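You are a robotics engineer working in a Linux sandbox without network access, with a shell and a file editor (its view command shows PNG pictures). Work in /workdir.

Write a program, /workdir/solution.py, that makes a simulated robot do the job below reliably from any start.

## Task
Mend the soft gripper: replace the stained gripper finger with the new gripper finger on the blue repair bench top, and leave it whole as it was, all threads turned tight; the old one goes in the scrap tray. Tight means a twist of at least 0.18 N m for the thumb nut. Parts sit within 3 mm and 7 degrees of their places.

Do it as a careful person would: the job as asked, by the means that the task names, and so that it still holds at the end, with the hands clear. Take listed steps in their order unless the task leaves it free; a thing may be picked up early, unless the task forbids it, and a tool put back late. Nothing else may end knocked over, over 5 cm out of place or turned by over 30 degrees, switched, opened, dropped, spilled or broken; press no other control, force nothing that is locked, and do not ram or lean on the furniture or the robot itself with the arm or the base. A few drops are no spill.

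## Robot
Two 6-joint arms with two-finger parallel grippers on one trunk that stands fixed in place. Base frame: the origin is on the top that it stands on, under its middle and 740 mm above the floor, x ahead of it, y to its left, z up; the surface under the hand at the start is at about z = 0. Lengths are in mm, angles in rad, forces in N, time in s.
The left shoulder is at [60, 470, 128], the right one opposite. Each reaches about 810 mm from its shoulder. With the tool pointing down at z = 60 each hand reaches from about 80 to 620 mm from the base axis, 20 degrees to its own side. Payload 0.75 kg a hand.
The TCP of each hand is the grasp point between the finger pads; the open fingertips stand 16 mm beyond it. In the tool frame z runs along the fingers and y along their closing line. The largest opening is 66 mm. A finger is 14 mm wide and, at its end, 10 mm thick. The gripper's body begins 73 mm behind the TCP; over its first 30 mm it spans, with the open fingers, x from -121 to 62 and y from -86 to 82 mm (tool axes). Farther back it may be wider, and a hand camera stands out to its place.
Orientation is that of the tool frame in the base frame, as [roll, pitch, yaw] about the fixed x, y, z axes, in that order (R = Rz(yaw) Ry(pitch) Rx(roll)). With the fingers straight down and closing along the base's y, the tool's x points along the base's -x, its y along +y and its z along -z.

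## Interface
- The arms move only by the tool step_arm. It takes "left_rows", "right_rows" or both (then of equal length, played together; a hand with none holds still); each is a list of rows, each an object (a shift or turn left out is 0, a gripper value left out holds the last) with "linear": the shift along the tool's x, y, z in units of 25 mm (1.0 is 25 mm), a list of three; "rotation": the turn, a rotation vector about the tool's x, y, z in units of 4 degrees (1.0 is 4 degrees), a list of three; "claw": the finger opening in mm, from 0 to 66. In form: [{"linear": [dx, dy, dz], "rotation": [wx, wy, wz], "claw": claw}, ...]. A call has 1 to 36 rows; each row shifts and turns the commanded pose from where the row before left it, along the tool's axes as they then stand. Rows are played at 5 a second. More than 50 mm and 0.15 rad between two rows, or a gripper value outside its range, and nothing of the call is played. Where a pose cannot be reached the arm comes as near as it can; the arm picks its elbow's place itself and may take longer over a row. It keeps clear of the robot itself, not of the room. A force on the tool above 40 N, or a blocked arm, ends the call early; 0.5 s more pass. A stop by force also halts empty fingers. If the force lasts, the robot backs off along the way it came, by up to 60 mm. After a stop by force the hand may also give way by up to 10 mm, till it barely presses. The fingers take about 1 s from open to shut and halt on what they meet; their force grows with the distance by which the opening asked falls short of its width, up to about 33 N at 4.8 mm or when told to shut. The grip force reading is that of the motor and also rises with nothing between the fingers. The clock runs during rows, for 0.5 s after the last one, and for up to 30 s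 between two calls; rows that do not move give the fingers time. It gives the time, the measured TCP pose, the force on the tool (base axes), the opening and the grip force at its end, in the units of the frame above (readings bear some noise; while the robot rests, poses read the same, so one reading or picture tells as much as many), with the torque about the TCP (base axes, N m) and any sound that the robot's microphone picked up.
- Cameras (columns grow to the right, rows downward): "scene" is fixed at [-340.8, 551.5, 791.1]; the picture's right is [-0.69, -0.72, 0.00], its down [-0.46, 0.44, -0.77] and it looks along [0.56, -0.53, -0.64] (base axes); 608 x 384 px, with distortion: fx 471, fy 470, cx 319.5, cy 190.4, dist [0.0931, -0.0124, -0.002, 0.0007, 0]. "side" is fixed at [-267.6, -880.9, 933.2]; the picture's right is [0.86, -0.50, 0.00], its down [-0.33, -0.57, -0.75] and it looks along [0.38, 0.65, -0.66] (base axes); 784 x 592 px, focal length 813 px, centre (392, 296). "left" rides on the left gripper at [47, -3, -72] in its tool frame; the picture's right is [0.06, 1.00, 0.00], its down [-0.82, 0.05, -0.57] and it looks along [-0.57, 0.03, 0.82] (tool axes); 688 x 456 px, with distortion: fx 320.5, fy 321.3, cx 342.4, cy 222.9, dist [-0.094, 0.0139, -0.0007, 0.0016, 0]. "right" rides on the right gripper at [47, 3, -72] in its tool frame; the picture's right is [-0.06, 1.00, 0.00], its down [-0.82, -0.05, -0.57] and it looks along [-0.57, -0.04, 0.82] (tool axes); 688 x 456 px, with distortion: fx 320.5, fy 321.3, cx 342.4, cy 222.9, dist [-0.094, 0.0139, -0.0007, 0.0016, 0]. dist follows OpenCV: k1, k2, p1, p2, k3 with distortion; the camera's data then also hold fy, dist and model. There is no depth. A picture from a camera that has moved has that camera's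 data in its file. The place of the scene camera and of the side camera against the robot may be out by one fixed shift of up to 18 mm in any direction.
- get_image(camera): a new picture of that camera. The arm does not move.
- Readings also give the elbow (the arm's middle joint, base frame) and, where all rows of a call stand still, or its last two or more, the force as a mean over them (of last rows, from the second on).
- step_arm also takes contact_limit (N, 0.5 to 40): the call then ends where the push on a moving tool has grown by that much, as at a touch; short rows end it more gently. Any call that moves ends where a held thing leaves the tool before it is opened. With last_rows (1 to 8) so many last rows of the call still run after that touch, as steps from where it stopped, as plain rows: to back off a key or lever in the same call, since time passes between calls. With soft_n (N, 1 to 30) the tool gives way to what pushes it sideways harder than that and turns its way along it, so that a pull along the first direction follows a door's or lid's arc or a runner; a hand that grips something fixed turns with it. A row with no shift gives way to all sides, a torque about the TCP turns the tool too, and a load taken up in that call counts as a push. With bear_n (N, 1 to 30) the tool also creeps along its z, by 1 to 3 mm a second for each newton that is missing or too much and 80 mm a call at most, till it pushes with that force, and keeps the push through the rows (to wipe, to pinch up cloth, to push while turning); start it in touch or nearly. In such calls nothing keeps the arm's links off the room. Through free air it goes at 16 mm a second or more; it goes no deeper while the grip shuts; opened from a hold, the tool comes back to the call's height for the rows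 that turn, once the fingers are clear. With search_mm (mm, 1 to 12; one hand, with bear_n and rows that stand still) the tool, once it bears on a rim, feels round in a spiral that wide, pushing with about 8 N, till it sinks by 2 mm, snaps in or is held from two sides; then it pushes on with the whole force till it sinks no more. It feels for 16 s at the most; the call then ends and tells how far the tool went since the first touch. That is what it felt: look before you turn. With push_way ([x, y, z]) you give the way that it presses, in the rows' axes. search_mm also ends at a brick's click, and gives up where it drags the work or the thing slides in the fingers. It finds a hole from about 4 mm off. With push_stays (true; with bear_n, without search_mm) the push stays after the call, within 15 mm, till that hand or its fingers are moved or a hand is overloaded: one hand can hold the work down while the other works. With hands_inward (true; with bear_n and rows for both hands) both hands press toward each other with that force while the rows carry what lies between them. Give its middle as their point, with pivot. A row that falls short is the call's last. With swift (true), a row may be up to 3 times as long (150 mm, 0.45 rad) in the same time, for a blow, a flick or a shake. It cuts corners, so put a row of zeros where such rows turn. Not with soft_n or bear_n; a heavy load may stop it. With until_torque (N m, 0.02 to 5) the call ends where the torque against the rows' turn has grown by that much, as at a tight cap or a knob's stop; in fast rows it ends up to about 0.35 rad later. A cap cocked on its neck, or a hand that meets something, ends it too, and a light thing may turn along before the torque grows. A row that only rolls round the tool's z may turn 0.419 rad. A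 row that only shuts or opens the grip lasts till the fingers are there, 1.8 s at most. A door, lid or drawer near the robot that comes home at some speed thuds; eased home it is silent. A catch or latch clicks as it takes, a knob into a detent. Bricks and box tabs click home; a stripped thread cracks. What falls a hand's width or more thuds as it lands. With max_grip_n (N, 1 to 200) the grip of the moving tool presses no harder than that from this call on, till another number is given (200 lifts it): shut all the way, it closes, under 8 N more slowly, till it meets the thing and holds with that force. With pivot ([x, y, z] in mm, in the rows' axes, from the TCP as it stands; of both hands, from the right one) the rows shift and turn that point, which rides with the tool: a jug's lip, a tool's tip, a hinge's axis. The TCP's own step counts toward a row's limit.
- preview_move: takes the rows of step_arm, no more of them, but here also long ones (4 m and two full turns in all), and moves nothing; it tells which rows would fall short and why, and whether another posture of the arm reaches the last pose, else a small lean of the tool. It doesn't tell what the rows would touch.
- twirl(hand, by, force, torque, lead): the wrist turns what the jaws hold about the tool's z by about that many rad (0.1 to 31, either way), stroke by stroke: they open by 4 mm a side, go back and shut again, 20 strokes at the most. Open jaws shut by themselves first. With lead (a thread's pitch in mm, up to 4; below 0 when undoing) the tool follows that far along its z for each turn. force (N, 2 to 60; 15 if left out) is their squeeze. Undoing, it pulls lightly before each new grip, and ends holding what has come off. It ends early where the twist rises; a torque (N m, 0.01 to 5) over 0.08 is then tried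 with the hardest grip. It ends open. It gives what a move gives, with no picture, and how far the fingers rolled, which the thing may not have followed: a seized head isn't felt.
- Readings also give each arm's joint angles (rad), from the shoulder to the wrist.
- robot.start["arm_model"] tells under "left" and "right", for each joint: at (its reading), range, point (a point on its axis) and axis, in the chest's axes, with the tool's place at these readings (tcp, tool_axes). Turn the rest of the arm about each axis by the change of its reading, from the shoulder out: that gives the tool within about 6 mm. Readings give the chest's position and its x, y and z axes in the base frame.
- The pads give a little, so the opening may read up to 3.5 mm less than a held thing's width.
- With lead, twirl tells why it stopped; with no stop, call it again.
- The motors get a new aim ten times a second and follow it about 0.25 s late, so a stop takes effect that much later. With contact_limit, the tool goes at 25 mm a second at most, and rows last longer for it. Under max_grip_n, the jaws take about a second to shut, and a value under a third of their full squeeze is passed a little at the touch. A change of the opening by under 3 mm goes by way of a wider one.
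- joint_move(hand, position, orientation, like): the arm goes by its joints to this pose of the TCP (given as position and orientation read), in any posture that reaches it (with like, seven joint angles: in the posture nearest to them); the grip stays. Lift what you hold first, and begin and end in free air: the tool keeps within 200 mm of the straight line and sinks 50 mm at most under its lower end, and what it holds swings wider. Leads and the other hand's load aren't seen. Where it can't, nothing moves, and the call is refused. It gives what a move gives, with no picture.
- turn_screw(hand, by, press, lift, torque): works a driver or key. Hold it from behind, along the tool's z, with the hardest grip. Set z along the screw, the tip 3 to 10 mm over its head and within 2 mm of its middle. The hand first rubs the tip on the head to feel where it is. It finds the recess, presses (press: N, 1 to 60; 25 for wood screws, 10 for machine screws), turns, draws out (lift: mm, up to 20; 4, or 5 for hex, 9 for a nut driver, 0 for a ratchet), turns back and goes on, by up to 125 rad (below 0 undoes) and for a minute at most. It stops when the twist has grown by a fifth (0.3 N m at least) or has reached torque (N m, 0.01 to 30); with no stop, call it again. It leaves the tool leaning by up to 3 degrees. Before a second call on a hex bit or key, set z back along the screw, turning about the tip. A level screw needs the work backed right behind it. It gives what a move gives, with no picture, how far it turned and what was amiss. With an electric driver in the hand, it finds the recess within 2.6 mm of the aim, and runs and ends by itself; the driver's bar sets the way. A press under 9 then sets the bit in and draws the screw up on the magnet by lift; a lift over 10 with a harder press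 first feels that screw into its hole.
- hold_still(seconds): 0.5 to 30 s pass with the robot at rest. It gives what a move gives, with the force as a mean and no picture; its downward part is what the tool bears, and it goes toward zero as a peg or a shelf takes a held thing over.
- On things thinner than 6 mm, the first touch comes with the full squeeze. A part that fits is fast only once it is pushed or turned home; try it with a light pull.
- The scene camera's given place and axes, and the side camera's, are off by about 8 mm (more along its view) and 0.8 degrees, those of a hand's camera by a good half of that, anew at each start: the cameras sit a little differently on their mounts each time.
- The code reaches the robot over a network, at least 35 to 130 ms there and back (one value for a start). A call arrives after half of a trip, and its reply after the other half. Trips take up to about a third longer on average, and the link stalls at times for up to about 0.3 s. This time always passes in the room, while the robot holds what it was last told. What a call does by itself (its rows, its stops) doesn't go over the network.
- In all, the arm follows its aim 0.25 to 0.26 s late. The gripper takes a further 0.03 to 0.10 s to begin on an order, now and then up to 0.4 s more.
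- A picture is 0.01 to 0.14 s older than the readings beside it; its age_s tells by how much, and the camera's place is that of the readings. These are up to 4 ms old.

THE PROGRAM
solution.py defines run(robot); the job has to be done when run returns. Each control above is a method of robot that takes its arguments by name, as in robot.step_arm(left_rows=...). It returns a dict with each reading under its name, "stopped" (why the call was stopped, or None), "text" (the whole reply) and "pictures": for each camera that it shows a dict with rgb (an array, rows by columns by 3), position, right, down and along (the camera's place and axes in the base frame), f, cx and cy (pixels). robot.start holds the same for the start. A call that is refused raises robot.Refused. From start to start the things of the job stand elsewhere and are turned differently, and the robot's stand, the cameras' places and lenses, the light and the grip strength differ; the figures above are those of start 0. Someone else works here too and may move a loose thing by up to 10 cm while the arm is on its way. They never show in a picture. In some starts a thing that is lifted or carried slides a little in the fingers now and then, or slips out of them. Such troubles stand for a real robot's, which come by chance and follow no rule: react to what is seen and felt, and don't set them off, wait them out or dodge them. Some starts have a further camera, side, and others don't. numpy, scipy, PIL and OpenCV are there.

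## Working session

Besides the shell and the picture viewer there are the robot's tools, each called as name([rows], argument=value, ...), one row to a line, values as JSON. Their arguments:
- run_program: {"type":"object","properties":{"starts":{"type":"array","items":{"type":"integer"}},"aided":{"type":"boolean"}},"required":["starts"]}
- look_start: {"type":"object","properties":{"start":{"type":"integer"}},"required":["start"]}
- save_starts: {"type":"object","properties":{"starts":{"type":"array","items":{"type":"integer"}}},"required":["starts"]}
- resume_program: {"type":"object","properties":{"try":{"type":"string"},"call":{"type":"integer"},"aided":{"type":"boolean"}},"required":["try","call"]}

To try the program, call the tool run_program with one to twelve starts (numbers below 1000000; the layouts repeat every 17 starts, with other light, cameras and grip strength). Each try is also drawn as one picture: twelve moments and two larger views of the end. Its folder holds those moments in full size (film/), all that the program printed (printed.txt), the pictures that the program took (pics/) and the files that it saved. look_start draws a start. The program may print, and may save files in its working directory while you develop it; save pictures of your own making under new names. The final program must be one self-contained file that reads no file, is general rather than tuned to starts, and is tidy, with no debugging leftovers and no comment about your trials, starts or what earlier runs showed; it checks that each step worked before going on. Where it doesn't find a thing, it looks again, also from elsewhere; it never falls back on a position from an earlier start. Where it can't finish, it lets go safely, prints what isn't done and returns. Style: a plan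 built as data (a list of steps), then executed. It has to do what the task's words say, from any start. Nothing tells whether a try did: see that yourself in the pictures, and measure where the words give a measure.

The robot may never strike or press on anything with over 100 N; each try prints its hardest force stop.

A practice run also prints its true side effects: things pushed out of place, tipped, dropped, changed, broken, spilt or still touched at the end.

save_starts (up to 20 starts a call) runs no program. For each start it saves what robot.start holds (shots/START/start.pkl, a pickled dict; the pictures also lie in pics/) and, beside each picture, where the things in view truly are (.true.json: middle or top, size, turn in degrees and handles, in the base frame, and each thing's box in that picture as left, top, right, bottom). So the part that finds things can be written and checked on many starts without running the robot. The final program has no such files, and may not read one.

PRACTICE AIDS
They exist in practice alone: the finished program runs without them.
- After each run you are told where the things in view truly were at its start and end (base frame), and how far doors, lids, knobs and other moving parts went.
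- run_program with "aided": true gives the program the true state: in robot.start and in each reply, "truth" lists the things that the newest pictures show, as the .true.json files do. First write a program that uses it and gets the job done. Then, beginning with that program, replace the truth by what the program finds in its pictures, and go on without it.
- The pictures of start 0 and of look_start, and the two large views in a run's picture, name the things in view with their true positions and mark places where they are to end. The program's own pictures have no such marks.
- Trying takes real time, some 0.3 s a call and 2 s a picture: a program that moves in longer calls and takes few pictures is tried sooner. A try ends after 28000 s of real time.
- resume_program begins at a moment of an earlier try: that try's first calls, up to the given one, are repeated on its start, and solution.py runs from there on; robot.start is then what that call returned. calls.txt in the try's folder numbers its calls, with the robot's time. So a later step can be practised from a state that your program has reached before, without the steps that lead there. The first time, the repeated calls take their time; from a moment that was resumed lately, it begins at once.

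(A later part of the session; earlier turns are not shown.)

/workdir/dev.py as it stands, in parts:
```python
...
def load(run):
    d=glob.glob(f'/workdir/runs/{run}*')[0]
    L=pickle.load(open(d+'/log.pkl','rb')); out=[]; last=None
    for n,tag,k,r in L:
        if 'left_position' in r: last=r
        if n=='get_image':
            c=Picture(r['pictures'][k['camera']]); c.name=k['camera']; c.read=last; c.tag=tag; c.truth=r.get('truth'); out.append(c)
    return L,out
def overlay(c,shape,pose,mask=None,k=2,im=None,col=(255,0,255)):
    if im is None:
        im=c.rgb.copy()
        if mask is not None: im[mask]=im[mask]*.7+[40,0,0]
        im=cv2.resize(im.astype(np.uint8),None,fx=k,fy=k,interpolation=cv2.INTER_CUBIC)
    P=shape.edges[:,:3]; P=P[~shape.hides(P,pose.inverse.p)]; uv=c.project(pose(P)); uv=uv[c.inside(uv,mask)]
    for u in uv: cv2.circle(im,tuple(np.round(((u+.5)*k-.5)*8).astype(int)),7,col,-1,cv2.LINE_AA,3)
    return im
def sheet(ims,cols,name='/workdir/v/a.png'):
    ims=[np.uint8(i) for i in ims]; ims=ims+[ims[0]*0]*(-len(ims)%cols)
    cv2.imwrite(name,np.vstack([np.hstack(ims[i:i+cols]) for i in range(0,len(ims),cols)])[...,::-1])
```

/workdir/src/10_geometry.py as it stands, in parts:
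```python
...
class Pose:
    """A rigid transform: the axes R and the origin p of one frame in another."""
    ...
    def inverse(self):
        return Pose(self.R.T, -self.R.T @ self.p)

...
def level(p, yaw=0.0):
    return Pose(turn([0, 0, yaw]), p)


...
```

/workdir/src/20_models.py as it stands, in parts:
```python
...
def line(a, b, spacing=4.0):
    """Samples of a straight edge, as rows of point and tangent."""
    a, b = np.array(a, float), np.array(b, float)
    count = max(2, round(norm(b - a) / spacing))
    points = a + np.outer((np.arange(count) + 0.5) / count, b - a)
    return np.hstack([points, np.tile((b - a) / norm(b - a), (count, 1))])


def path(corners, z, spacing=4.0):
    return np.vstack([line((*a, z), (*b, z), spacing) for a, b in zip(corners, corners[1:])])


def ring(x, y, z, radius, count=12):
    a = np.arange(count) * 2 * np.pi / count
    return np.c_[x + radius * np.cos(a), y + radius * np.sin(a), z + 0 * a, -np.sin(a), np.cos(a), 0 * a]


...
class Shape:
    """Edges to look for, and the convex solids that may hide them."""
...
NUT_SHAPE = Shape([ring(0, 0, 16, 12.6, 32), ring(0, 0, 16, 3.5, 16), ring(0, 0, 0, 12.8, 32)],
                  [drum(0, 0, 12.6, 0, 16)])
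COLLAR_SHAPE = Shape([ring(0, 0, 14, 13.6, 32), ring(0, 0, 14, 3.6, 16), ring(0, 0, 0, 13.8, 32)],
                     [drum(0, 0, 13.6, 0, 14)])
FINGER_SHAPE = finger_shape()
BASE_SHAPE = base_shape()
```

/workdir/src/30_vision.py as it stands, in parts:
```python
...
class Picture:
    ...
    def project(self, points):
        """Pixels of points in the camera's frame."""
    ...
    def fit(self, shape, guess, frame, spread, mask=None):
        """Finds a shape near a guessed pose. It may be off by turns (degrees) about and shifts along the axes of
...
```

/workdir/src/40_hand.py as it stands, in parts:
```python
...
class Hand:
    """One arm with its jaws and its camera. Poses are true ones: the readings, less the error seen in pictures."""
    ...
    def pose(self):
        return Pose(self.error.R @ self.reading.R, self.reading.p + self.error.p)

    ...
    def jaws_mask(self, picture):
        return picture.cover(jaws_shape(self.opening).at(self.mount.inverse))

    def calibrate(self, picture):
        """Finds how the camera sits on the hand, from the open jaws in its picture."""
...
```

run_program(starts=[1,2,3,4,7,9,10,11,12,13,15,16], aided=true)

```text
start 1: the program ran to its end; ended at 50 s after 19 calls; force stops 0; side effects: none; picture: runs/010_start1/film.png
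truly, at the start (base frame, mm): gripper finger middle [139.0, 37.0, 40.0], turned 90.0 degrees; gripper finger middle [171.0, 170.0, 10.0], turned 66.0 degrees; clamp collar middle [182.0, 38.0, 57.0], turned -90.0 degrees; clamp collar middle [182.0, -38.0, 57.0], turned -90.0 degrees; thumb nut middle [182.0, 38.0, 72.0], turned -90.0 degrees; thumb nut middle [182.0, -38.0, 72.0], turned -90.0 degrees; stained gripper finger middle [138.0, -37.0, 40.0], turned -90.0 degrees; grip scrap top [120.0, -280.0, 4.0], turned -90.0 degrees; scrap tray middle [120.0, -280.0, 15.0], turned -90.0 degrees; leaflet middle [486.0, 252.0, 133.0], turned -83.0 degrees
truly, at the end (base frame, mm): gripper finger middle [139.0, 37.0, 40.0], turned 90.0 degrees; gripper finger middle [171.0, 170.0, 10.0], turned 66.0 degrees; clamp collar middle [182.0, 38.0, 57.0], turned -90.0 degrees; clamp collar middle [182.0, -38.0, 57.0], turned -90.0 degrees; thumb nut middle [182.0, 38.0, 72.0], turned -90.0 degrees; thumb nut middle [182.0, -38.0, 72.0], turned -90.0 degrees; stained gripper finger middle [138.0, -37.0, 40.0], turned -90.0 degrees; grip scrap top [120.0, -280.0, 4.0], turned -90.0 degrees; scrap tray middle [120.0, -280.0, 15.0], turned -90.0 degrees; leaflet middle [486.0, 252.0, 133.0], turned -83.0 degrees
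True
True
  sight 0.79 458 [1.23 2.34 0.11] [-3.44 -0.04  0.28]
  sight 0.8 521 [1.14 2.   0.1 ] [-3.85  0.09 -0.27]
  sight 0.79 320 [1.36 2.2  0.08] [-3.9   0.19  0.06]
  sight 0.77 504 [ 0.51 -0.62 -0.07] [ 0.45 -0.4  -2.57]
  sight 0.82 576 [ 0.69 -0.92 -0.11] [ 0.1  -0.81 -2.61]

start 2: the program ran to its end; ended at 50 s after 19 calls; force stops 0; side effects: none; picture: runs/010_start2/film.png
truly, at the start (base frame, mm): gripper finger middle [139.0, 37.0, 40.0], turned 90.0 degrees; gripper finger middle [291.0, 162.0, 10.0], turned 77.0 degrees; clamp collar middle [182.0, 38.0, 57.0], turned -90.0 degrees; clamp collar middle [182.0, -38.0, 57.0], turned -90.0 degrees; thumb nut middle [182.0, 38.0, 72.0], turned -90.0 degrees; thumb nut middle [182.0, -38.0, 72.0], turned -90.0 degrees; stained gripper finger middle [138.0, -37.0, 40.0], turned -90.0 degrees; grip scrap top [120.0, -280.0, 4.0], turned -90.0 degrees; scrap tray middle [120.0, -280.0, 15.0], turned -90.0 degrees; leaflet middle [485.0, 359.0, 133.0], turned -91.0 degrees
truly, at the end (base frame, mm): gripper finger middle [139.0, 37.0, 40.0], turned 90.0 degrees; gripper finger middle [291.0, 162.0, 10.0], turned 77.0 degrees; clamp collar middle [182.0, 38.0, 57.0], turned -90.0 degrees; clamp collar middle [182.0, -38.0, 57.0], turned -90.0 degrees; thumb nut middle [182.0, 38.0, 72.0], turned -90.0 degrees; thumb nut middle [182.0, -38.0, 72.0], turned -90.0 degrees; stained gripper finger middle [138.0, -37.0, 40.0], turned -90.0 degrees; grip scrap top [120.0, -280.0, 4.0], turned -90.0 degrees; scrap tray middle [120.0, -280.0, 15.0], turned -90.0 degrees
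True
True
  sight 0.69 469 [-1.27 -4.41  8.05] [4.71 3.71 0.94]
  sight 0.77 508 [-1.02 -4.23  8.33] [ 4.98  3.05 -0.08]
  sight 0.75 335 [-0.86 -4.5   8.37] [4.58 2.76 0.5 ]
  sight 0.79 520 [-0.56  2.49  0.81] [-0.96  2.18  0.29]
  sight 0.8 580 [-0.41  2.01  0.86] [-1.08  2.23  0.06]

start 3: the program ran to its end; ended at 50 s after 19 calls; force stops 0; side effects: none; picture: runs/010_start3/film.png
truly, at the start (base frame, mm): gripper finger middle [138.0, 37.0, 40.0], turned 90.0 degrees; gripper finger middle [46.0, 310.0, 10.0], turned 121.0 degrees; clamp collar middle [182.0, 38.0, 57.0], turned -90.0 degrees; clamp collar middle [182.0, -38.0, 57.0], turned -90.0 degrees; thumb nut middle [182.0, 38.0, 72.0], turned -90.0 degrees; thumb nut middle [182.0, -38.0, 72.0], turned -90.0 degrees; stained gripper finger middle [138.0, -37.0, 40.0], turned -90.0 degrees; grip scrap top [120.0, -280.0, 4.0], turned -90.0 degrees; leaflet middle [423.0, 210.0, 133.0], turned -89.0 degrees; scrap tray middle [120.0, -280.0, 15.0], turned -90.0 degrees
truly, at the end (base frame, mm): gripper finger middle [138.0, 37.0, 40.0], turned 90.0 degrees; gripper finger middle [46.0, 310.0, 10.0], turned 121.0 degrees; clamp collar middle [182.0, 38.0, 57.0], turned -90.0 degrees; clamp collar middle [182.0, -38.0, 57.0], turned -90.0 degrees; thumb nut middle [182.0, 38.0, 72.0], turned -90.0 degrees; thumb nut middle [182.0, -38.0, 72.0], turned -90.0 degrees; stained gripper finger middle [138.0, -37.0, 40.0], turned -90.0 degrees; grip scrap top [120.0, -280.0, 4.0], turned -90.0 degrees; scrap tray middle [120.0, -280.0, 15.0], turned -90.0 degrees; leaflet middle [423.0, 210.0, 133.0], turned -89.0 degrees
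True
True
  sight 0.79 439 [ 1.37 -0.47  4.56] [-3.88  7.65 -2.37]
  sight 0.83 498 [ 1.34 -0.76  4.56] [-4.11  7.75 -2.22]
  sight 0.84 322 [ 1.53 -0.67  4.48] [-4.19  7.77 -2.51]
  sight 0.79 519 [-3.34  1.44 -0.18] [-8.64 -7.34  2.16]
  sight 0.81 578 [-2.9   1.08 -0.31] [-8.49 -7.88  1.35]

start 4: the program ran to its end; ended at 50 s after 19 calls; force stops 0; side effects: none; picture: runs/010_start4/film.png
truly, at the start (base frame, mm): gripper finger middle [139.0, 37.0, 40.0], turned 90.0 degrees; gripper finger middle [101.0, 242.0, 10.0], turned 129.0 degrees; clamp collar middle [182.0, 38.0, 57.0], turned -90.0 degrees; clamp collar middle [182.0, -38.0, 57.0], turned -90.0 degrees; thumb nut middle [182.0, 38.0, 72.0], turned -90.0 degrees; thumb nut middle [182.0, -38.0, 72.0], turned -90.0 degrees; stained gripper finger middle [138.0, -37.0, 40.0], turned -90.0 degrees; grip scrap top [120.0, -280.0, 4.0], turned -90.0 degrees; leaflet middle [410.0, 310.0, 133.0], turned -86.0 degrees; scrap tray middle [120.0, -280.0, 15.0], turned -90.0 degrees
truly, at the end (base frame, mm): gripper finger middle [139.0, 37.0, 40.0], turned 90.0 degrees; gripper finger middle [101.0, 242.0, 10.0], turned 129.0 degrees; clamp collar middle [182.0, 38.0, 57.0], turned -90.0 degrees; clamp collar middle [182.0, -38.0, 57.0], turned -90.0 degrees; thumb nut middle [182.0, 38.0, 72.0], turned -90.0 degrees; thumb nut middle [182.0, -38.0, 72.0], turned -90.0 degrees; stained gripper finger middle [138.0, -37.0, 40.0], turned -90.0 degrees; grip scrap top [120.0, -280.0, 4.0], turned -90.0 degrees; scrap tray middle [120.0, -280.0, 15.0], turned -90.0 degrees; leaflet middle [410.0, 310.0, 133.0], turned -86.0 degrees
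True
True
  sight 0.79 438 [ 0.65 -1.18  6.33] [-2.07  6.06 -2.96]
  sight 0.81 534 [ 0.44 -1.78  6.25] [-2.49  6.25 -2.69]
  sight 0.82 331 [ 0.91 -1.68  6.19] [-2.31  6.23 -2.93]
  sight 0.76 501 [ 1.79 -0.47  0.5 ] [ 4.34  4.58 -1.15]
  sight 0.8 574 [ 1.96 -0.45  0.47] [ 4.07  4.48 -1.15]

start 7: the program ran to its end; ended at 49 s after 19 calls; force stops 0; side effects: none; picture: runs/010_start7/film.png
truly, at the start (base frame, mm): gripper finger middle [139.0, 87.0, 40.0], turned 90.0 degrees; gripper finger middle [139.0, 271.0, 10.0], turned 30.0 degrees; clamp collar middle [182.0, 88.0, 57.0], turned -90.0 degrees; clamp collar middle [182.0, 12.0, 57.0], turned -90.0 degrees; thumb nut middle [182.0, 88.0, 72.0], turned -90.0 degrees; thumb nut middle [182.0, 12.0, 72.0], turned -90.0 degrees; stained gripper finger middle [139.0, 13.0, 40.0], turned -90.0 degrees; grip scrap top [120.0, -230.0, 4.0], turned -90.0 degrees; leaflet middle [501.0, 390.0, 133.0], turned -89.0 degrees; scrap tray middle [120.0, -230.0, 15.0], turned -90.0 degrees
truly, at the end (base frame, mm): gripper finger middle [139.0, 87.0, 40.0], turned 90.0 degrees; gripper finger middle [139.0, 271.0, 10.0], turned 30.0 degrees; clamp collar middle [182.0, 88.0, 57.0], turned -90.0 degrees; clamp collar middle [182.0, 12.0, 57.0], turned -90.0 degrees; thumb nut middle [182.0, 88.0, 72.0], turned -90.0 degrees; thumb nut middle [182.0, 12.0, 72.0], turned -90.0 degrees; stained gripper finger middle [139.0, 13.0, 40.0], turned -90.0 degrees; grip scrap top [120.0, -230.0, 4.0], turned -90.0 degrees; scrap tray middle [120.0, -230.0, 15.0], turned -90.0 degrees
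True
True
  sight 0.77 472 [ 3.01  0.33 -2.3 ] [-7.91  8.02  0.58]
  sight 0.8 523 [ 2.98 -0.01 -2.3 ] [-8.19  7.93  0.01]
  sight 0.83 307 [ 3.24 -0.28 -2.29] [-8.89  8.04  0.7 ]
  sight 0.78 516 [ 0.9  -3.72 -0.14] [ 4.77 -2.3   0.82]
  sight 0.79 577 [ 1.28 -4.02 -0.16] [ 4.37 -2.14 -0.54]

start 9: the program ran to its end; ended at 49 s after 19 calls; force stops 0; side effects: none; picture: runs/010_start9/film.png
truly, at the start (base frame, mm): gripper finger middle [139.0, 87.0, 40.0], turned 90.0 degrees; gripper finger middle [217.0, 272.0, 10.0], turned -162.0 degrees; clamp collar middle [182.0, 88.0, 57.0], turned -90.0 degrees; clamp collar middle [182.0, 12.0, 57.0], turned -90.0 degrees; thumb nut middle [182.0, 88.0, 72.0], turned -90.0 degrees; thumb nut middle [182.0, 12.0, 72.0], turned -90.0 degrees; stained gripper finger middle [139.0, 13.0, 40.0], turned -90.0 degrees; grip scrap top [120.0, -230.0, 4.0], turned -90.0 degrees; leaflet middle [436.0, 321.0, 133.0], turned -93.0 degrees; scrap tray middle [120.0, -230.0, 15.0], turned -90.0 degrees
truly, at the end (base frame, mm): gripper finger middle [139.0, 87.0, 40.0], turned 90.0 degrees; gripper finger middle [217.0, 272.0, 10.0], turned -162.0 degrees; clamp collar middle [182.0, 88.0, 57.0], turned -90.0 degrees; clamp collar middle [182.0, 12.0, 57.0], turned -90.0 degrees; thumb nut middle [182.0, 88.0, 72.0], turned -90.0 degrees; thumb nut middle [182.0, 12.0, 72.0], turned -90.0 degrees; stained gripper finger middle [139.0, 13.0, 40.0], turned -90.0 degrees; grip scrap top [120.0, -230.0, 4.0], turned -90.0 degrees; scrap tray middle [120.0, -230.0, 15.0], turned -90.0 degrees; leaflet middle [436.0, 321.0, 133.0], turned -93.0 degrees
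True
True
  sight 0.77 511 [-0.73  2.55  0.47] [ 3.55 -6.17  0.59]
  sight 0.81 523 [-0.88  2.47  0.34] [ 3.33 -6.71 -0.17]
  sight 0.8 312 [-0.64  2.3   0.43] [ 3.12 -6.95  0.36]
  sight 0.77 502 [ 2.23 -2.49  0.6 ] [ 7.35  2.38 -0.92]
  sight 0.83 576 [ 2.3  -2.56  0.54] [ 7.06  2.59 -1.56]

start 10: the program ran to its end; ended at 49 s after 19 calls; force stops 0; side effects: none; picture: runs/010_start10/film.png
truly, at the start (base frame, mm): gripper finger middle [139.0, 37.0, 40.0], turned 90.0 degrees; gripper finger middle [95.0, 153.0, 10.0], turned -58.0 degrees; clamp collar middle [182.0, 38.0, 57.0], turned -90.0 degrees; clamp collar middle [182.0, -38.0, 57.0], turned -90.0 degrees; thumb nut middle [182.0, 38.0, 72.0], turned -90.0 degrees; thumb nut middle [182.0, -38.0, 72.0], turned -90.0 degrees; stained gripper finger middle [138.0, -37.0, 40.0], turned -90.0 degrees; grip scrap top [120.0, -280.0, 4.0], turned -90.0 degrees; leaflet middle [457.0, 223.0, 133.0], turned -87.0 degrees; scrap tray middle [120.0, -280.0, 15.0], turned -90.0 degrees
truly, at the end (base frame, mm): gripper finger middle [139.0, 37.0, 40.0], turned 90.0 degrees; gripper finger middle [95.0, 153.0, 10.0], turned -58.0 degrees; clamp collar middle [182.0, 38.0, 57.0], turned -90.0 degrees; clamp collar middle [182.0, -38.0, 57.0], turned -90.0 degrees; thumb nut middle [182.0, 38.0, 72.0], turned -90.0 degrees; thumb nut middle [182.0, -38.0, 72.0], turned -90.0 degrees; stained gripper finger middle [138.0, -37.0, 40.0], turned -90.0 degrees; grip scrap top [120.0, -280.0, 4.0], turned -90.0 degrees; scrap tray middle [120.0, -280.0, 15.0], turned -90.0 degrees; leaflet middle [457.0, 223.0, 133.0], turned -87.0 degrees
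True
True
  sight 0.71 431 [ 1.39 -4.37  5.82] [-3.99 12.13 -0.9 ]
  sight 0.79 530 [ 1.45 -4.25  5.63] [-3.45 11.2  -1.54]
  sight 0.8 316 [ 1.52 -4.55  5.66] [-3.65 11.07 -1.65]
  sight 0.77 500 [ 2.87 -2.75 -5.64] [ 6.86  2.47 -2.35]
  sight 0.79 566 [ 2.79 -3.39 -5.85] [ 6.39  2.33 -3.7 ]

start 11: the program ran to its end; ended at 51 s after 19 calls; force stops 0; side effects: none; picture: runs/010_start11/film.png
truly, at the start (base frame, mm): gripper finger middle [139.0, 37.0, 40.0], turned 90.0 degrees; gripper finger middle [41.0, 224.0, 10.0], turned -180.0 degrees; clamp collar middle [182.0, 38.0, 57.0], turned -90.0 degrees; clamp collar middle [182.0, -38.0, 57.0], turned -90.0 degrees; thumb nut middle [182.0, 38.0, 72.0], turned -90.0 degrees; thumb nut middle [182.0, -38.0, 72.0], turned -90.0 degrees; stained gripper finger middle [138.0, -37.0, 40.0], turned -90.0 degrees; grip scrap top [120.0, -280.0, 4.0], turned -90.0 degrees; scrap tray middle [120.0, -280.0, 15.0], turned -90.0 degrees; leaflet middle [391.0, 344.0, 133.0], turned -87.0 degrees
truly, at the end (base frame, mm): gripper finger middle [139.0, 37.0, 40.0], turned 90.0 degrees; gripper finger middle [41.0, 224.0, 10.0], turned -180.0 degrees; clamp collar middle [182.0, 38.0, 57.0], turned -90.0 degrees; clamp collar middle [182.0, -38.0, 57.0], turned -90.0 degrees; thumb nut middle [182.0, 38.0, 72.0], turned -90.0 degrees; thumb nut middle [182.0, -38.0, 72.0], turned -90.0 degrees; stained gripper finger middle [138.0, -37.0, 40.0], turned -90.0 degrees; grip scrap top [120.0, -280.0, 4.0], turned -90.0 degrees; scrap tray middle [120.0, -280.0, 15.0], turned -90.0 degrees; leaflet middle [391.0, 344.0, 133.0], turned -87.0 degrees
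True
True
  sight 0.77 481 [ 0.4  -1.5  -2.74] [-1.02  4.59 -2.98]
  sight 0.81 508 [ 0.49 -1.77 -2.83] [-1.48  4.37 -2.87]
  sight 0.83 317 [ 0.34 -1.42 -2.92] [-0.95  4.72 -3.26]
  sight 0.8 489 [0.97 3.47 3.44] [ 2.39  7.78 -2.66]
  sight 0.82 578 [1.04 3.21 3.43] [ 2.7   7.86 -3.32]

start 12: the program ran to its end; ended at 49 s after 19 calls; force stops 0; side effects: none; picture: runs/010_start12/film.png
truly, at the start (base frame, mm): gripper finger middle [139.0, 37.0, 40.0], turned 90.0 degrees; gripper finger middle [86.0, 289.0, 10.0], turned -26.0 degrees; clamp collar middle [182.0, 38.0, 57.0], turned -90.0 degrees; clamp collar middle [182.0, -38.0, 57.0], turned -90.0 degrees; thumb nut middle [182.0, 38.0, 72.0], turned -90.0 degrees; thumb nut middle [182.0, -38.0, 72.0], turned -90.0 degrees; stained gripper finger middle [138.0, -37.0, 40.0], turned -90.0 degrees; grip scrap top [120.0, -280.0, 4.0], turned -90.0 degrees; leaflet middle [469.0, 223.0, 133.0], turned -99.0 degrees; scrap tray middle [120.0, -280.0, 15.0], turned -90.0 degrees
truly, at the end (base frame, mm): gripper finger middle [139.0, 37.0, 40.0], turned 90.0 degrees; gripper finger middle [86.0, 289.0, 10.0], turned -26.0 degrees; clamp collar middle [182.0, 38.0, 57.0], turned -90.0 degrees; clamp collar middle [182.0, -38.0, 57.0], turned -90.0 degrees; thumb nut middle [182.0, 38.0, 72.0], turned -90.0 degrees; thumb nut middle [182.0, -38.0, 72.0], turned -90.0 degrees; stained gripper finger middle [138.0, -37.0, 40.0], turned -90.0 degrees; grip scrap top [120.0, -280.0, 4.0], turned -90.0 degrees; scrap tray middle [120.0, -280.0, 15.0], turned -90.0 degrees; leaflet middle [469.0, 223.0, 133.0], turned -99.0 degrees
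True
True
  sight 0.77 499 [-1.2  -2.64  0.58] [ 4.18  0.39 -1.42]
  sight 0.82 539 [-1.38 -2.89  0.5 ] [ 3.86  0.04 -2.07]
  sight 0.79 373 [-1.2  -2.75  0.56] [ 3.79  0.09 -1.97]
  sight 0.76 517 [ 0.74 -3.25 -0.22] [ 1.85 -2.26 -1.93]
  sight 0.82 574 [ 0.9  -3.42 -0.17] [ 1.64 -2.53 -2.48]

start 13: the program ran to its end; ended at 49 s after 19 calls; force stops 0; side effects: none; picture: runs/010_start13/film.png
truly, at the start (base frame, mm): gripper finger middle [139.0, 37.0, 40.0], turned 90.0 degrees; gripper finger middle [159.0, 137.0, 10.0], turned 114.0 degrees; clamp collar middle [182.0, 38.0, 57.0], turned -90.0 degrees; clamp collar middle [182.0, -38.0, 57.0], turned -90.0 degrees; thumb nut middle [182.0, 38.0, 72.0], turned -90.0 degrees; thumb nut middle [182.0, -38.0, 72.0], turned -90.0 degrees; stained gripper finger middle [138.0, -37.0, 40.0], turned -90.0 degrees; grip scrap top [120.0, -280.0, 4.0], turned -90.0 degrees; leaflet middle [389.0, 341.0, 133.0], turned -87.0 degrees; scrap tray middle [120.0, -280.0, 15.0], turned -90.0 degrees
truly, at the end (base frame, mm): gripper finger middle [139.0, 37.0, 40.0], turned 90.0 degrees; gripper finger middle [159.0, 137.0, 10.0], turned 114.0 degrees; clamp collar middle [182.0, 38.0, 57.0], turned -90.0 degrees; clamp collar middle [182.0, -38.0, 57.0], turned -90.0 degrees; thumb nut middle [182.0, 38.0, 72.0], turned -90.0 degrees; thumb nut middle [182.0, -38.0, 72.0], turned -90.0 degrees; stained gripper finger middle [138.0, -37.0, 40.0], turned -90.0 degrees; grip scrap top [120.0, -280.0, 4.0], turned -90.0 degrees; scrap tray middle [120.0, -280.0, 15.0], turned -90.0 degrees; leaflet middle [389.0, 341.0, 133.0], turned -87.0 degrees
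True
True
  sight 0.79 527 [-2.08 -0.28  2.36] [ 7.3  -5.77  0.5 ]
  sight 0.82 541 [-2.1  -0.7   2.33] [ 7.01 -5.8   0.01]
  sight 0.81 358 [-1.98 -0.47  2.45] [ 6.83 -5.79  0.08]
  sight 0.78 499 [ 2.92 -2.75 -1.22] [ 6.8   2.96 -2.49]
  sight 0.79 567 [ 2.86 -3.09 -1.42] [ 6.58  2.96 -3.31]

start 15: the program ran to its end; ended at 50 s after 19 calls; force stops 0; side effects: none; picture: runs/010_start15/film.png
truly, at the start (base frame, mm): gripper finger middle [139.0, 87.0, 40.0], turned 90.0 degrees; gripper finger middle [309.0, 183.0, 10.0], turned 97.0 degrees; clamp collar middle [182.0, 88.0, 57.0], turned -90.0 degrees; clamp collar middle [182.0, 12.0, 57.0], turned -90.0 degrees; thumb nut middle [182.0, 88.0, 72.0], turned -90.0 degrees; thumb nut middle [182.0, 12.0, 72.0], turned -90.0 degrees; stained gripper finger middle [139.0, 13.0, 40.0], turned -90.0 degrees; grip scrap top [120.0, -230.0, 4.0], turned -90.0 degrees; leaflet middle [519.0, 359.0, 133.0], turned -91.0 degrees; scrap tray middle [120.0, -230.0, 15.0], turned -90.0 degrees
truly, at the end (base frame, mm): gripper finger middle [139.0, 87.0, 40.0], turned 90.0 degrees; gripper finger middle [309.0, 183.0, 10.0], turned 97.0 degrees; clamp collar middle [182.0, 88.0, 57.0], turned -90.0 degrees; clamp collar middle [182.0, 12.0, 57.0], turned -90.0 degrees; thumb nut middle [182.0, 88.0, 72.0], turned -90.0 degrees; thumb nut middle [182.0, 12.0, 72.0], turned -90.0 degrees; stained gripper finger middle [139.0, 13.0, 40.0], turned -90.0 degrees; grip scrap top [120.0, -230.0, 4.0], turned -90.0 degrees; scrap tray middle [120.0, -230.0, 15.0], turned -90.0 degrees
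True
True
  sight 0.79 491 [ 1.7  -4.57  4.76] [-3.61 12.63  1.58]
  sight 0.83 544 [ 1.72 -4.89  4.69] [-3.41 11.75  0.1 ]
  sight 0.83 353 [ 1.82 -4.74  4.66] [-3.62 11.76 -0.22]
  sight 0.74 514 [ 0.75  2.07 -1.31] [1.13 6.13 0.4 ]
  sight 0.8 580 [ 1.02  2.2  -1.17] [1.51 6.25 0.16]

start 16: the program ran to its end; ended at 51 s after 19 calls; force stops 0; side effects: none; picture: runs/010_start16/film.png
truly, at the start (base frame, mm): gripper finger middle [139.0, 37.0, 40.0], turned 90.0 degrees; gripper finger middle [138.0, 168.0, 10.0], turned 113.0 degrees; clamp collar middle [182.0, 38.0, 57.0], turned -90.0 degrees; clamp collar middle [182.0, -38.0, 57.0], turned -90.0 degrees; thumb nut middle [182.0, 38.0, 72.0], turned -90.0 degrees; thumb nut middle [182.0, -38.0, 72.0], turned -90.0 degrees; stained gripper finger middle [138.0, -37.0, 40.0], turned -90.0 degrees; grip scrap top [120.0, -280.0, 4.0], turned -90.0 degrees; leaflet middle [475.0, 210.0, 133.0], turned -80.0 degrees; scrap tray middle [120.0, -280.0, 15.0], turned -90.0 degrees
truly, at the end (base frame, mm): gripper finger middle [139.0, 37.0, 40.0], turned 90.0 degrees; gripper finger middle [138.0, 168.0, 10.0], turned 113.0 degrees; clamp collar middle [182.0, 38.0, 57.0], turned -90.0 degrees; clamp collar middle [182.0, -38.0, 57.0], turned -90.0 degrees; thumb nut middle [182.0, 38.0, 72.0], turned -90.0 degrees; thumb nut middle [182.0, -38.0, 72.0], turned -90.0 degrees; stained gripper finger middle [138.0, -37.0, 40.0], turned -90.0 degrees; grip scrap top [120.0, -280.0, 4.0], turned -90.0 degrees; scrap tray middle [120.0, -280.0, 15.0], turned -90.0 degrees; leaflet middle [475.0, 210.0, 133.0], turned -80.0 degrees
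True
True
  sight 0.76 511 [-2.44 -0.79 -2.29] [ 7.28 -6.69 -1.44]
  sight 0.81 485 [-2.43 -0.71 -2.35] [ 7.1  -7.09 -1.82]
  sight 0.81 307 [-2.38 -0.78 -2.28] [ 6.81 -7.05 -1.93]
  sight 0.77 558 [-0.8   0.8  -1.97] [-0.39 -0.82  3.75]
  sight 0.82 584 [-0.67  0.52 -2.05] [-0.48 -1.01  4.  ]
```

```bash
cd /workdir; ls runs
```

```text
002_start0
003_start0
004_start0
005_start0
006_start0
007_start0
008_start0
009_start0
010_start1
010_start10
010_start11
010_start12
010_start13
010_start15
010_start16
010_start2
010_start3
010_start4
010_start7
010_start9
```

```bash
cd /workdir; cat > t15.py <<'EOF'
from dev import *
ims=[]
for s in (1,2,3,4,7,9,10,11,12,13,15,16):
    L,C=load(f'010_start{s}/')
    for c in C[:3]: ims.append(cv2.resize(c.rgb,(275,182),interpolation=cv2.INTER_AREA))
sheet(ims,6)
EOF
sed -i "s#d=glob.glob(f'/workdir/runs/{run}\*')\[0\]#d=glob.glob(f'/workdir/runs/{run}'+('' if run.endswith('/') else '*'))[0]#" dev.py; python3 t15.py
```

```text
(no output)
```

View /workdir/v/a.png

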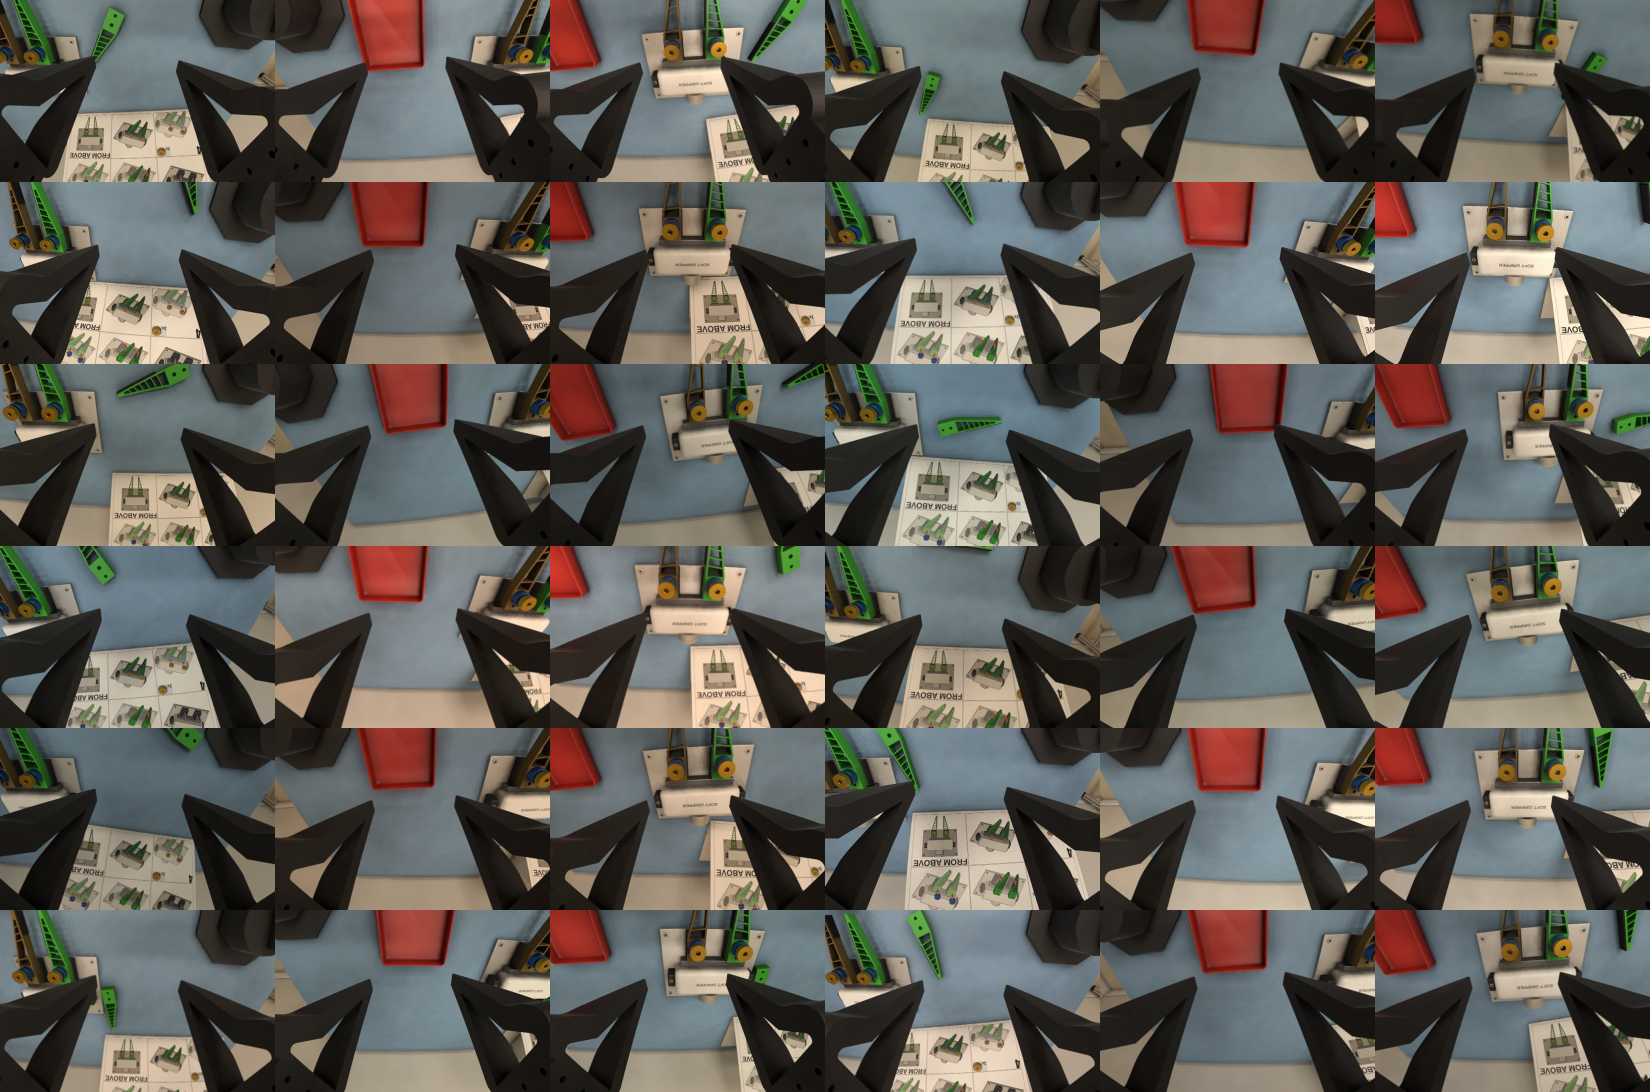

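```bash
cd /workdir && cat > t16.py <<'EOF'
from dev import *
# chroma statistics of the known parts
FIXS={7:50,9:50,15:50}
class Rb: pass
for s in (1,2,3,4,7,9,10,11,12,13,15,16):
    L,C=load(f'010_start{s}/'); rb=Rb(); rb.start=L[0][3]
    FIX=level([182,FIXS.get(s,0),0])
    for k in (3,7):
        c=C[k]; h=Hand(rb,c.name); h.calibrate(Picture(rb.start['pictures'][c.name])); h.reply=c.read
        sh=BASE_SHAPE+FINGER_SHAPE.at(Pose(np.diag([1,-1,1]),[0,38,30]))+FINGER_SHAPE.at(level([0,-38,30]))
        for y in (-38,38): sh+=COLLAR_SHAPE.at(level([0,y,50]))+NUT_SHAPE.at(level([0,y,64]))
        cam=h.camera; m=c.fit(sh,cam.inverse@FIX,cam.inverse@level(h.pose.p),[3,3,3,9,9,9],h.jaws_mask(c))
        sm=cv2.GaussianBlur(c.rgb,(0,0),1.2)+6
        def at(p):
            u=np.round(c.project(m.pose(np.array(p,float)))).astype(int).clip(0,c.size-1); r,g,b=sm[u[1],u[0]]; return f'{int(g):3d} {np.log(r/g):5.2f} {np.log(b/g):5.2f}'
        d=-1 if k==3 else 1
        print(s,c.name[0],'nut',at([8,-38,80]),'|',at([8,38,80]),'| collar',at([14*d,-38,57]),'| stain',at([-12*1,-51,50]),'| green',at([-12,51,50]),'| bench',at([-50,-100,0]),'| plate',at([0,-80,8]))
EOF
python3 t16.py
```

```text
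1 r nut  88  0.37 -1.26 |  57 -0.02 -0.09 | collar  36 -0.16  0.31 | stain  68  0.28 -0.57 | green 150 -0.56 -0.90 | bench 125 -0.08  0.03 | plate 153  0.12 -0.18
1 l nut 145  0.32 -1.20 | 154  0.31 -1.18 | collar  32  0.09 -0.08 | stain 111  0.35 -1.20 | green  74  0.38 -1.25 | bench 122 -0.10  0.03 | plate 118  0.11 -0.17
2 r nut  81  0.35 -1.31 |  94  0.35 -1.28 | collar  31 -0.21  0.35 | stain  58  0.27 -0.59 | green 116 -0.61 -0.96 | bench  93 -0.12  0.01 | plate 141  0.10 -0.18
2 l nut 148  0.31 -1.21 | 130  0.32 -1.21 | collar  18  0.08 -0.07 | stain 110  0.33 -1.23 | green 109  0.32 -1.08 | bench  96 -0.11 -0.00 | plate 103  0.11 -0.19
3 r nut  82  0.39 -1.31 |  42  0.01 -0.13 | collar  26 -0.29  0.42 | stain  59  0.31 -0.62 | green 126 -0.58 -0.97 | bench  98 -0.07  0.02 | plate 136  0.14 -0.18
3 l nut 170  0.31 -1.16 | 170  0.32 -1.15 | collar  29  0.03  0.05 | stain 128  0.34 -1.20 | green  32  0.53 -1.33 | bench 117 -0.11  0.03 | plate 128  0.12 -0.15
4 r nut 113  0.35 -1.19 |  53 -0.01 -0.06 | collar  42 -0.32  0.44 | stain  87  0.24 -0.53 | green 158 -0.65 -0.93 | bench 138 -0.11  0.06 | plate 188  0.09 -0.12
4 l nut 222  0.16 -0.83 | 151  0.28 -1.11 | collar  32  0.11 -0.07 | stain 181  0.27 -1.09 | green 160  0.27 -1.00 | bench 130 -0.14  0.09 | plate 192  0.06 -0.09
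7 r nut  82  0.34 -1.30 |  52 -0.03 -0.05 | collar  33 -0.25  0.36 | stain  66  0.23 -0.55 | green 122 -0.65 -0.95 | bench 109 -0.13  0.04 | plate 147  0.08 -0.15
7 l nut 139  0.33 -1.21 | 139  0.33 -1.21 | collar  22  0.14 -0.15 | stain 105  0.35 -1.27 | green  41  0.51 -1.47 | bench 102 -0.10  0.01 | plate 122  0.12 -0.19
9 r nut  87  0.35 -1.22 | 109  0.34 -1.20 | collar  39 -0.15  0.28 | stain  65  0.25 -0.57 | green 124 -0.64 -0.92 | bench 109 -0.12  0.05 | plate 139  0.09 -0.13
9 l nut 205  0.19 -0.95 | 150  0.25 -1.11 | collar  29  0.06 -0.02 | stain 174  0.24 -1.10 | green 154  0.24 -1.02 | bench 126 -0.18  0.08 | plate 183  0.02 -0.09
10 r nut  92  0.42 -1.32 |  41  0.05 -0.16 | collar  39 -0.15  0.31 | stain  68  0.30 -0.59 | green 134 -0.56 -0.94 | bench 107 -0.05  0.01 | plate 146  0.15 -0.19
10 l nut 118  0.27 -1.14 | 148  0.26 -1.10 | collar  25  0.06 -0.04 | stain  94  0.30 -1.17 | green  38  0.43 -1.49 | bench 107 -0.16  0.09 | plate 108  0.07 -0.11
11 r nut  75  0.32 -1.32 | 100  0.32 -1.25 | collar  27 -0.30  0.38 | stain  57  0.23 -0.59 | green 119 -0.62 -0.92 | bench 101 -0.13  0.03 | plate 128  0.08 -0.17
11 l nut 169  0.31 -1.17 | 139  0.32 -1.18 | collar  21  0.01 -0.01 | stain 116  0.34 -1.21 | green 143  0.31 -1.06 | bench 105 -0.10  0.02 | plate 112  0.12 -0.17
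12 r nut  82  0.39 -1.31 | 103  0.40 -1.27 | collar  32 -0.26  0.38 | stain  61  0.29 -0.60 | green 122 -0.60 -0.98 | bench 101 -0.07  0.02 | plate 144  0.14 -0.17
12 l nut 118  0.28 -1.16 | 127  0.28 -1.15 | collar  20  0.05 -0.04 | stain  88  0.32 -1.19 | green  37  0.44 -1.39 | bench  92 -0.14  0.06 | plate 100  0.07 -0.13
13 r nut 100  0.35 -1.21 | 123  0.34 -1.21 | collar  39 -0.19  0.34 | stain  73  0.25 -0.53 | green 145 -0.65 -0.98 | bench 126 -0.11  0.04 | plate 165  0.10 -0.14
13 l nut 145  0.30 -1.12 | 135  0.30 -1.12 | collar  26  0.11 -0.12 | stain 116  0.31 -1.14 | green 147  0.28 -1.04 | bench 109 -0.12  0.08 | plate 120  0.09 -0.12
15 r nut  88  0.34 -1.27 | 102  0.34 -1.24 | collar  27 -0.32  0.42 | stain  66  0.24 -0.58 | green 127 -0.61 -0.92 | bench  99 -0.13  0.03 | plate 147  0.08 -0.16
15 l nut 158  0.32 -1.18 | 148  0.32 -1.17 | collar  24  0.08 -0.06 | stain 111  0.35 -1.20 | green 103  0.34 -1.12 | bench 113 -0.09  0.03 | plate 133  0.12 -0.16
16 r nut  95  0.35 -1.23 | 116  0.34 -1.20 | collar  38 -0.20  0.30 | stain  66  0.26 -0.55 | green 143 -0.65 -0.96 | bench 112 -0.11  0.06 | plate 154  0.10 -0.13
16 l nut 176  0.30 -1.12 | 168  0.31 -1.12 | collar  24  0.07  0.02 | stain 130  0.33 -1.16 | green  32  0.54 -0.96 | bench 119 -0.10  0.07 | plate 134  0.11 -0.13
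```

```bash
cd /workdir && cat > t17.py <<'EOF'
from dev import *
def classes(c):
    sm=cv2.GaussianBlur(c.rgb,(0,0),1.2)+6; u=np.log(sm[...,0]/sm[...,1]); v=np.log(sm[...,2]/sm[...,1]); im=np.zeros_like(c.rgb)
    im[(v-u>0)&(sm[...,1]>45)]=(70,90,100)
    im[(u<-.25)&(v<-.35)]=(0,255,0); im[(u>.05)&(u<.65)&(v<-.8)]=(255,255,0); im[(u>.12)&(u<.45)&(v>-.8)&(v<-.4)]=(140,90,30)
    im[(u>.7)]=(255,0,0); im[(v>.28)&(u<-.15)]=(0,80,255)
    return im
ims=[]
for s in (1,2,3,4,7,9,10,11,12,13,15,16):
    L,C=load(f'010_start{s}/')
    for c in (C[0],C[2],C[7]): ims.append(cv2.resize(classes(c),(275,182),interpolation=cv2.INTER_AREA))
L,C=load('007')
for c in C[::2]: ims.append(cv2.resize(classes(c),(275,182),interpolation=cv2.INTER_AREA))
sheet(ims,6)
EOF
python3 t17.py
```

```text
(no output)
```

View /workdir/v/a.png

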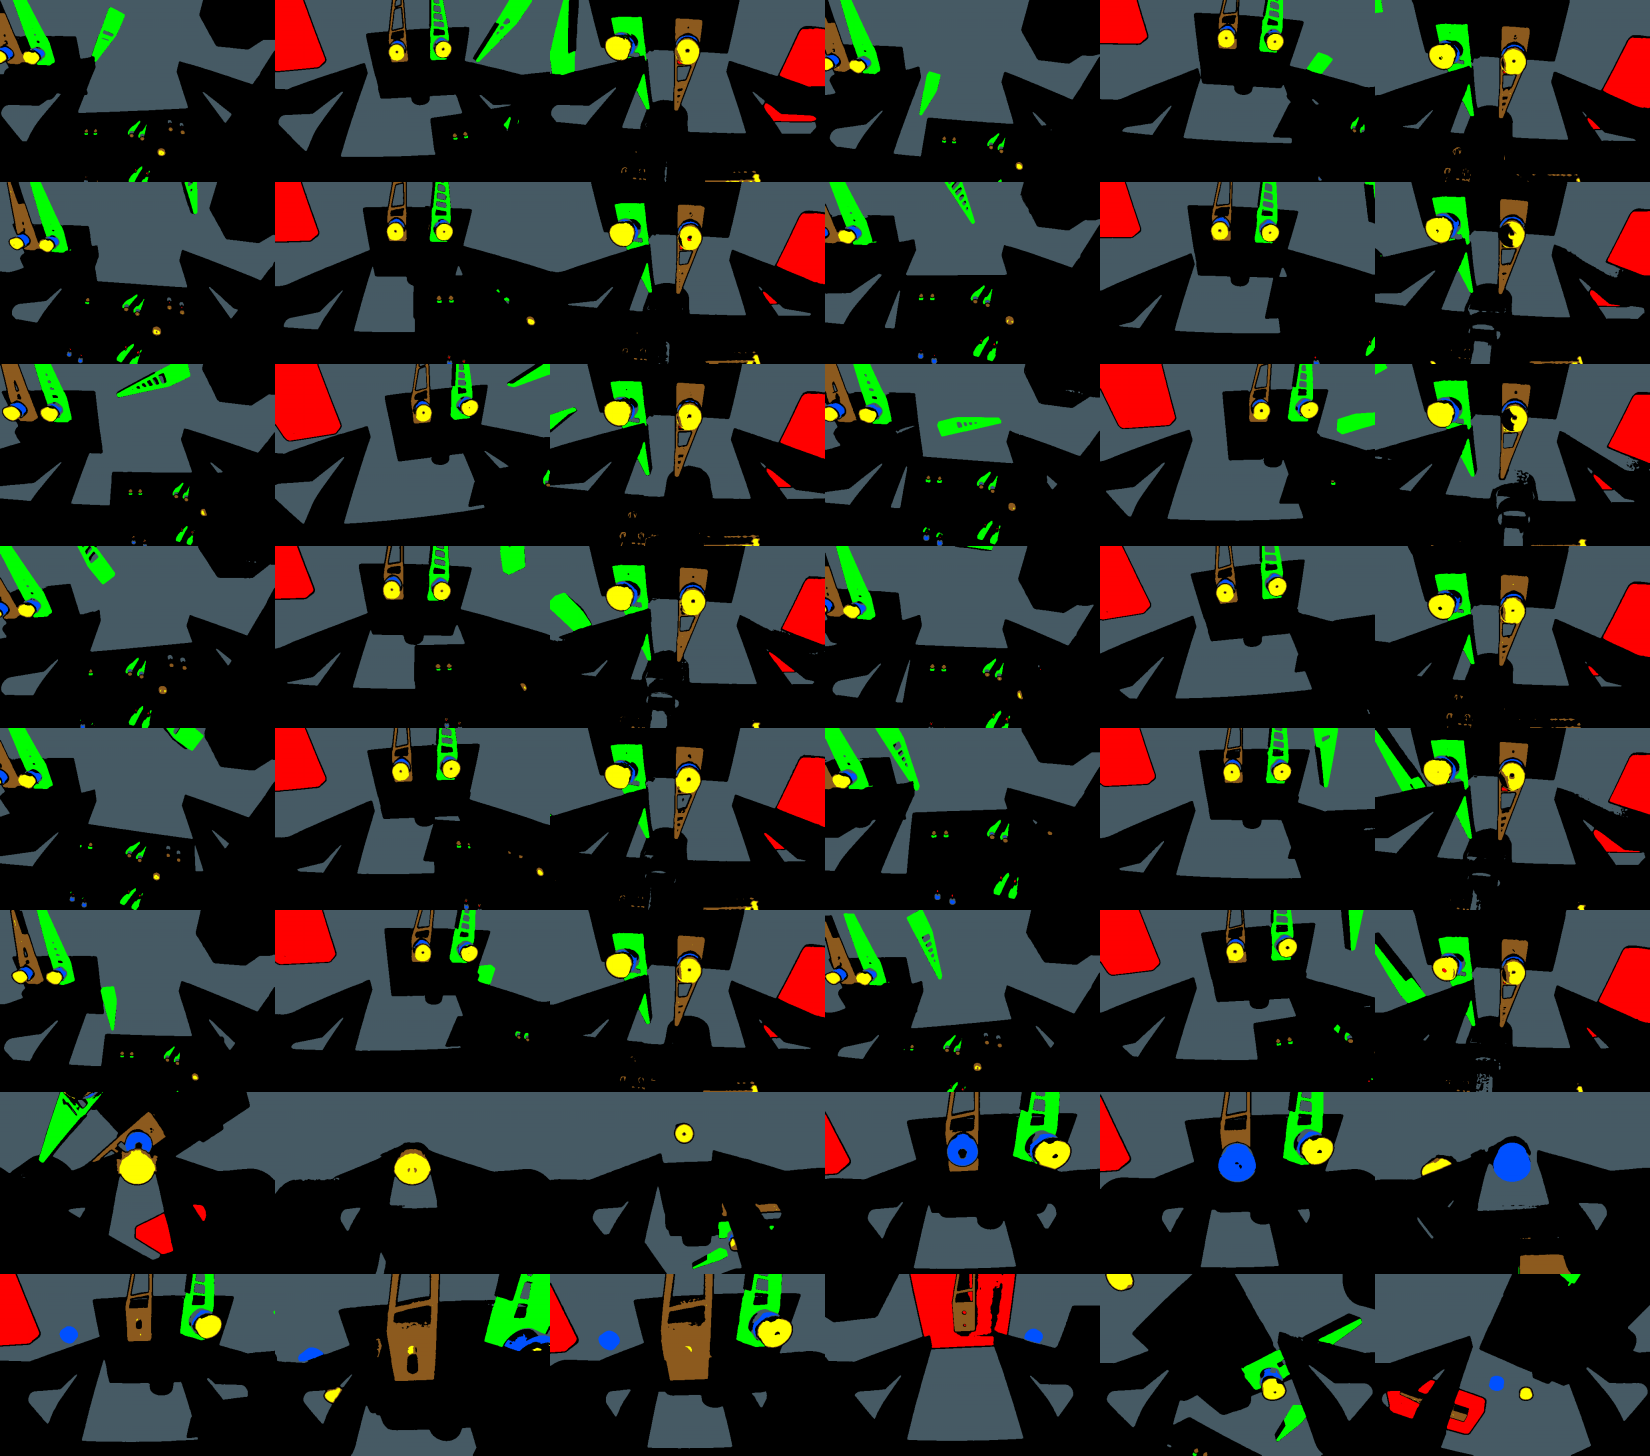

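```bash
cd /workdir && df -h . | tail -1; du -sh runs; python3 - <<'EOF'
import pickle
L=pickle.load(open('runs/009_start0/log.pkl','rb'))
for n,t,k,r in L:
    if n=='get_image': print(r['taken'], r['text'][:300], {k:v for k,v in r['pictures']['left'].items() if k!='rgb'}); break
print([ (type(r['pictures']), len(r['pictures'])) for n,t,k,r in L[1:4]])
EOF
cat > t18.py <<'EOF'
from dev import *
# tray rim and carriage outline, seen with the fixture as reference
L,C=load('010_start1/')
class Rb: pass
rb=Rb(); rb.start=L[0][3]; FIX=level([182,0,0]); ims=[]
h=Hand(rb,'right'); h.calibrate(Picture(rb.start['pictures']['right']))
sh=BASE_SHAPE+FINGER_SHAPE.at(Pose(np.diag([1,-1,1]),[0,38,30]))+FINGER_SHAPE.at(level([0,-38,30]))
for y in (-38,38): sh+=COLLAR_SHAPE.at(level([0,y,50]))+NUT_SHAPE.at(level([0,y,64]))
tray=Shape([line((-80,y,30),(80,y,30)) for y in(-65,65)]+[line((x,-50,30),(x,50,30)) for x in(-95,95)])
c=C[1]; h.reply=c.read; cam=h.camera
m=c.fit(sh,cam.inverse@FIX,cam.inverse@level(h.pose.p),[3,3,3,9,9,9],h.jaws_mask(c)); print(m.share,m.count)
im=overlay(c,sh,m.pose); im=overlay(c,tray,m.pose@level([-62,-280,0]),im=im,col=(0,255,255)); ims.append(im[:500])
L,C=load('007'); c=C[-3]; st=pickle.load(open('shots/0/start.pkl','rb')); rb.start=st
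h=Hand(rb,'right'); h.calibrate(Picture(rb.start['pictures']['right'])); h.reply=c.read; cam=h.camera
sh=BASE_SHAPE+FINGER_SHAPE.at(Pose(np.diag([1,-1,1]),[0,38,30]))+COLLAR_SHAPE.at(level([0,38,50]))+NUT_SHAPE.at(level([0,38,64]))
m=c.fit(sh,cam.inverse@FIX,cam.inverse@level(h.pose.p),[3,3,3,9,9,9],h.jaws_mask(c)); print(m.share,m.count)
car=Shape([path([(-20,-55),(29,-55),(29,-21),(-20,-21),(-20,-55)],30,2),ring(0,-38,72,2.3),ring(19,-38,40,1.2,6),ring(0,-38,30,2.5)])
im=overlay(c,sh,m.pose); im=overlay(c,car,m.pose,im=im,col=(0,255,255)); ims.append(im[:500])
sheet(ims,1)
EOF
python3 t18.py
```

```text
/dev/vda        252G  1.9G   80G   3% /
426M	runs
 taken {'position': array([144.3, -34.9, 120.3]), 'right': array([-0.0486,  0.998 ,  0.0408]), 'down': array([0.8086, 0.0154, 0.588 ]), 'along': array([ 0.5862,  0.0616, -0.8078]), 'f': 320.5, 'cx': 342.4, 'cy': 222.9, 'fy': 321.3, 'dist': array([-0.094 ,  0.0139, -0.0007,  0.0016,  0.    ]), 'model': 'radial', 'age_s': 0.032}
[(<class 'dict'>, 0), (<class 'dict'>, 0), (<class 'dict'>, 0)]
0.7669020338453321 387
0.7740883903930575 341
```

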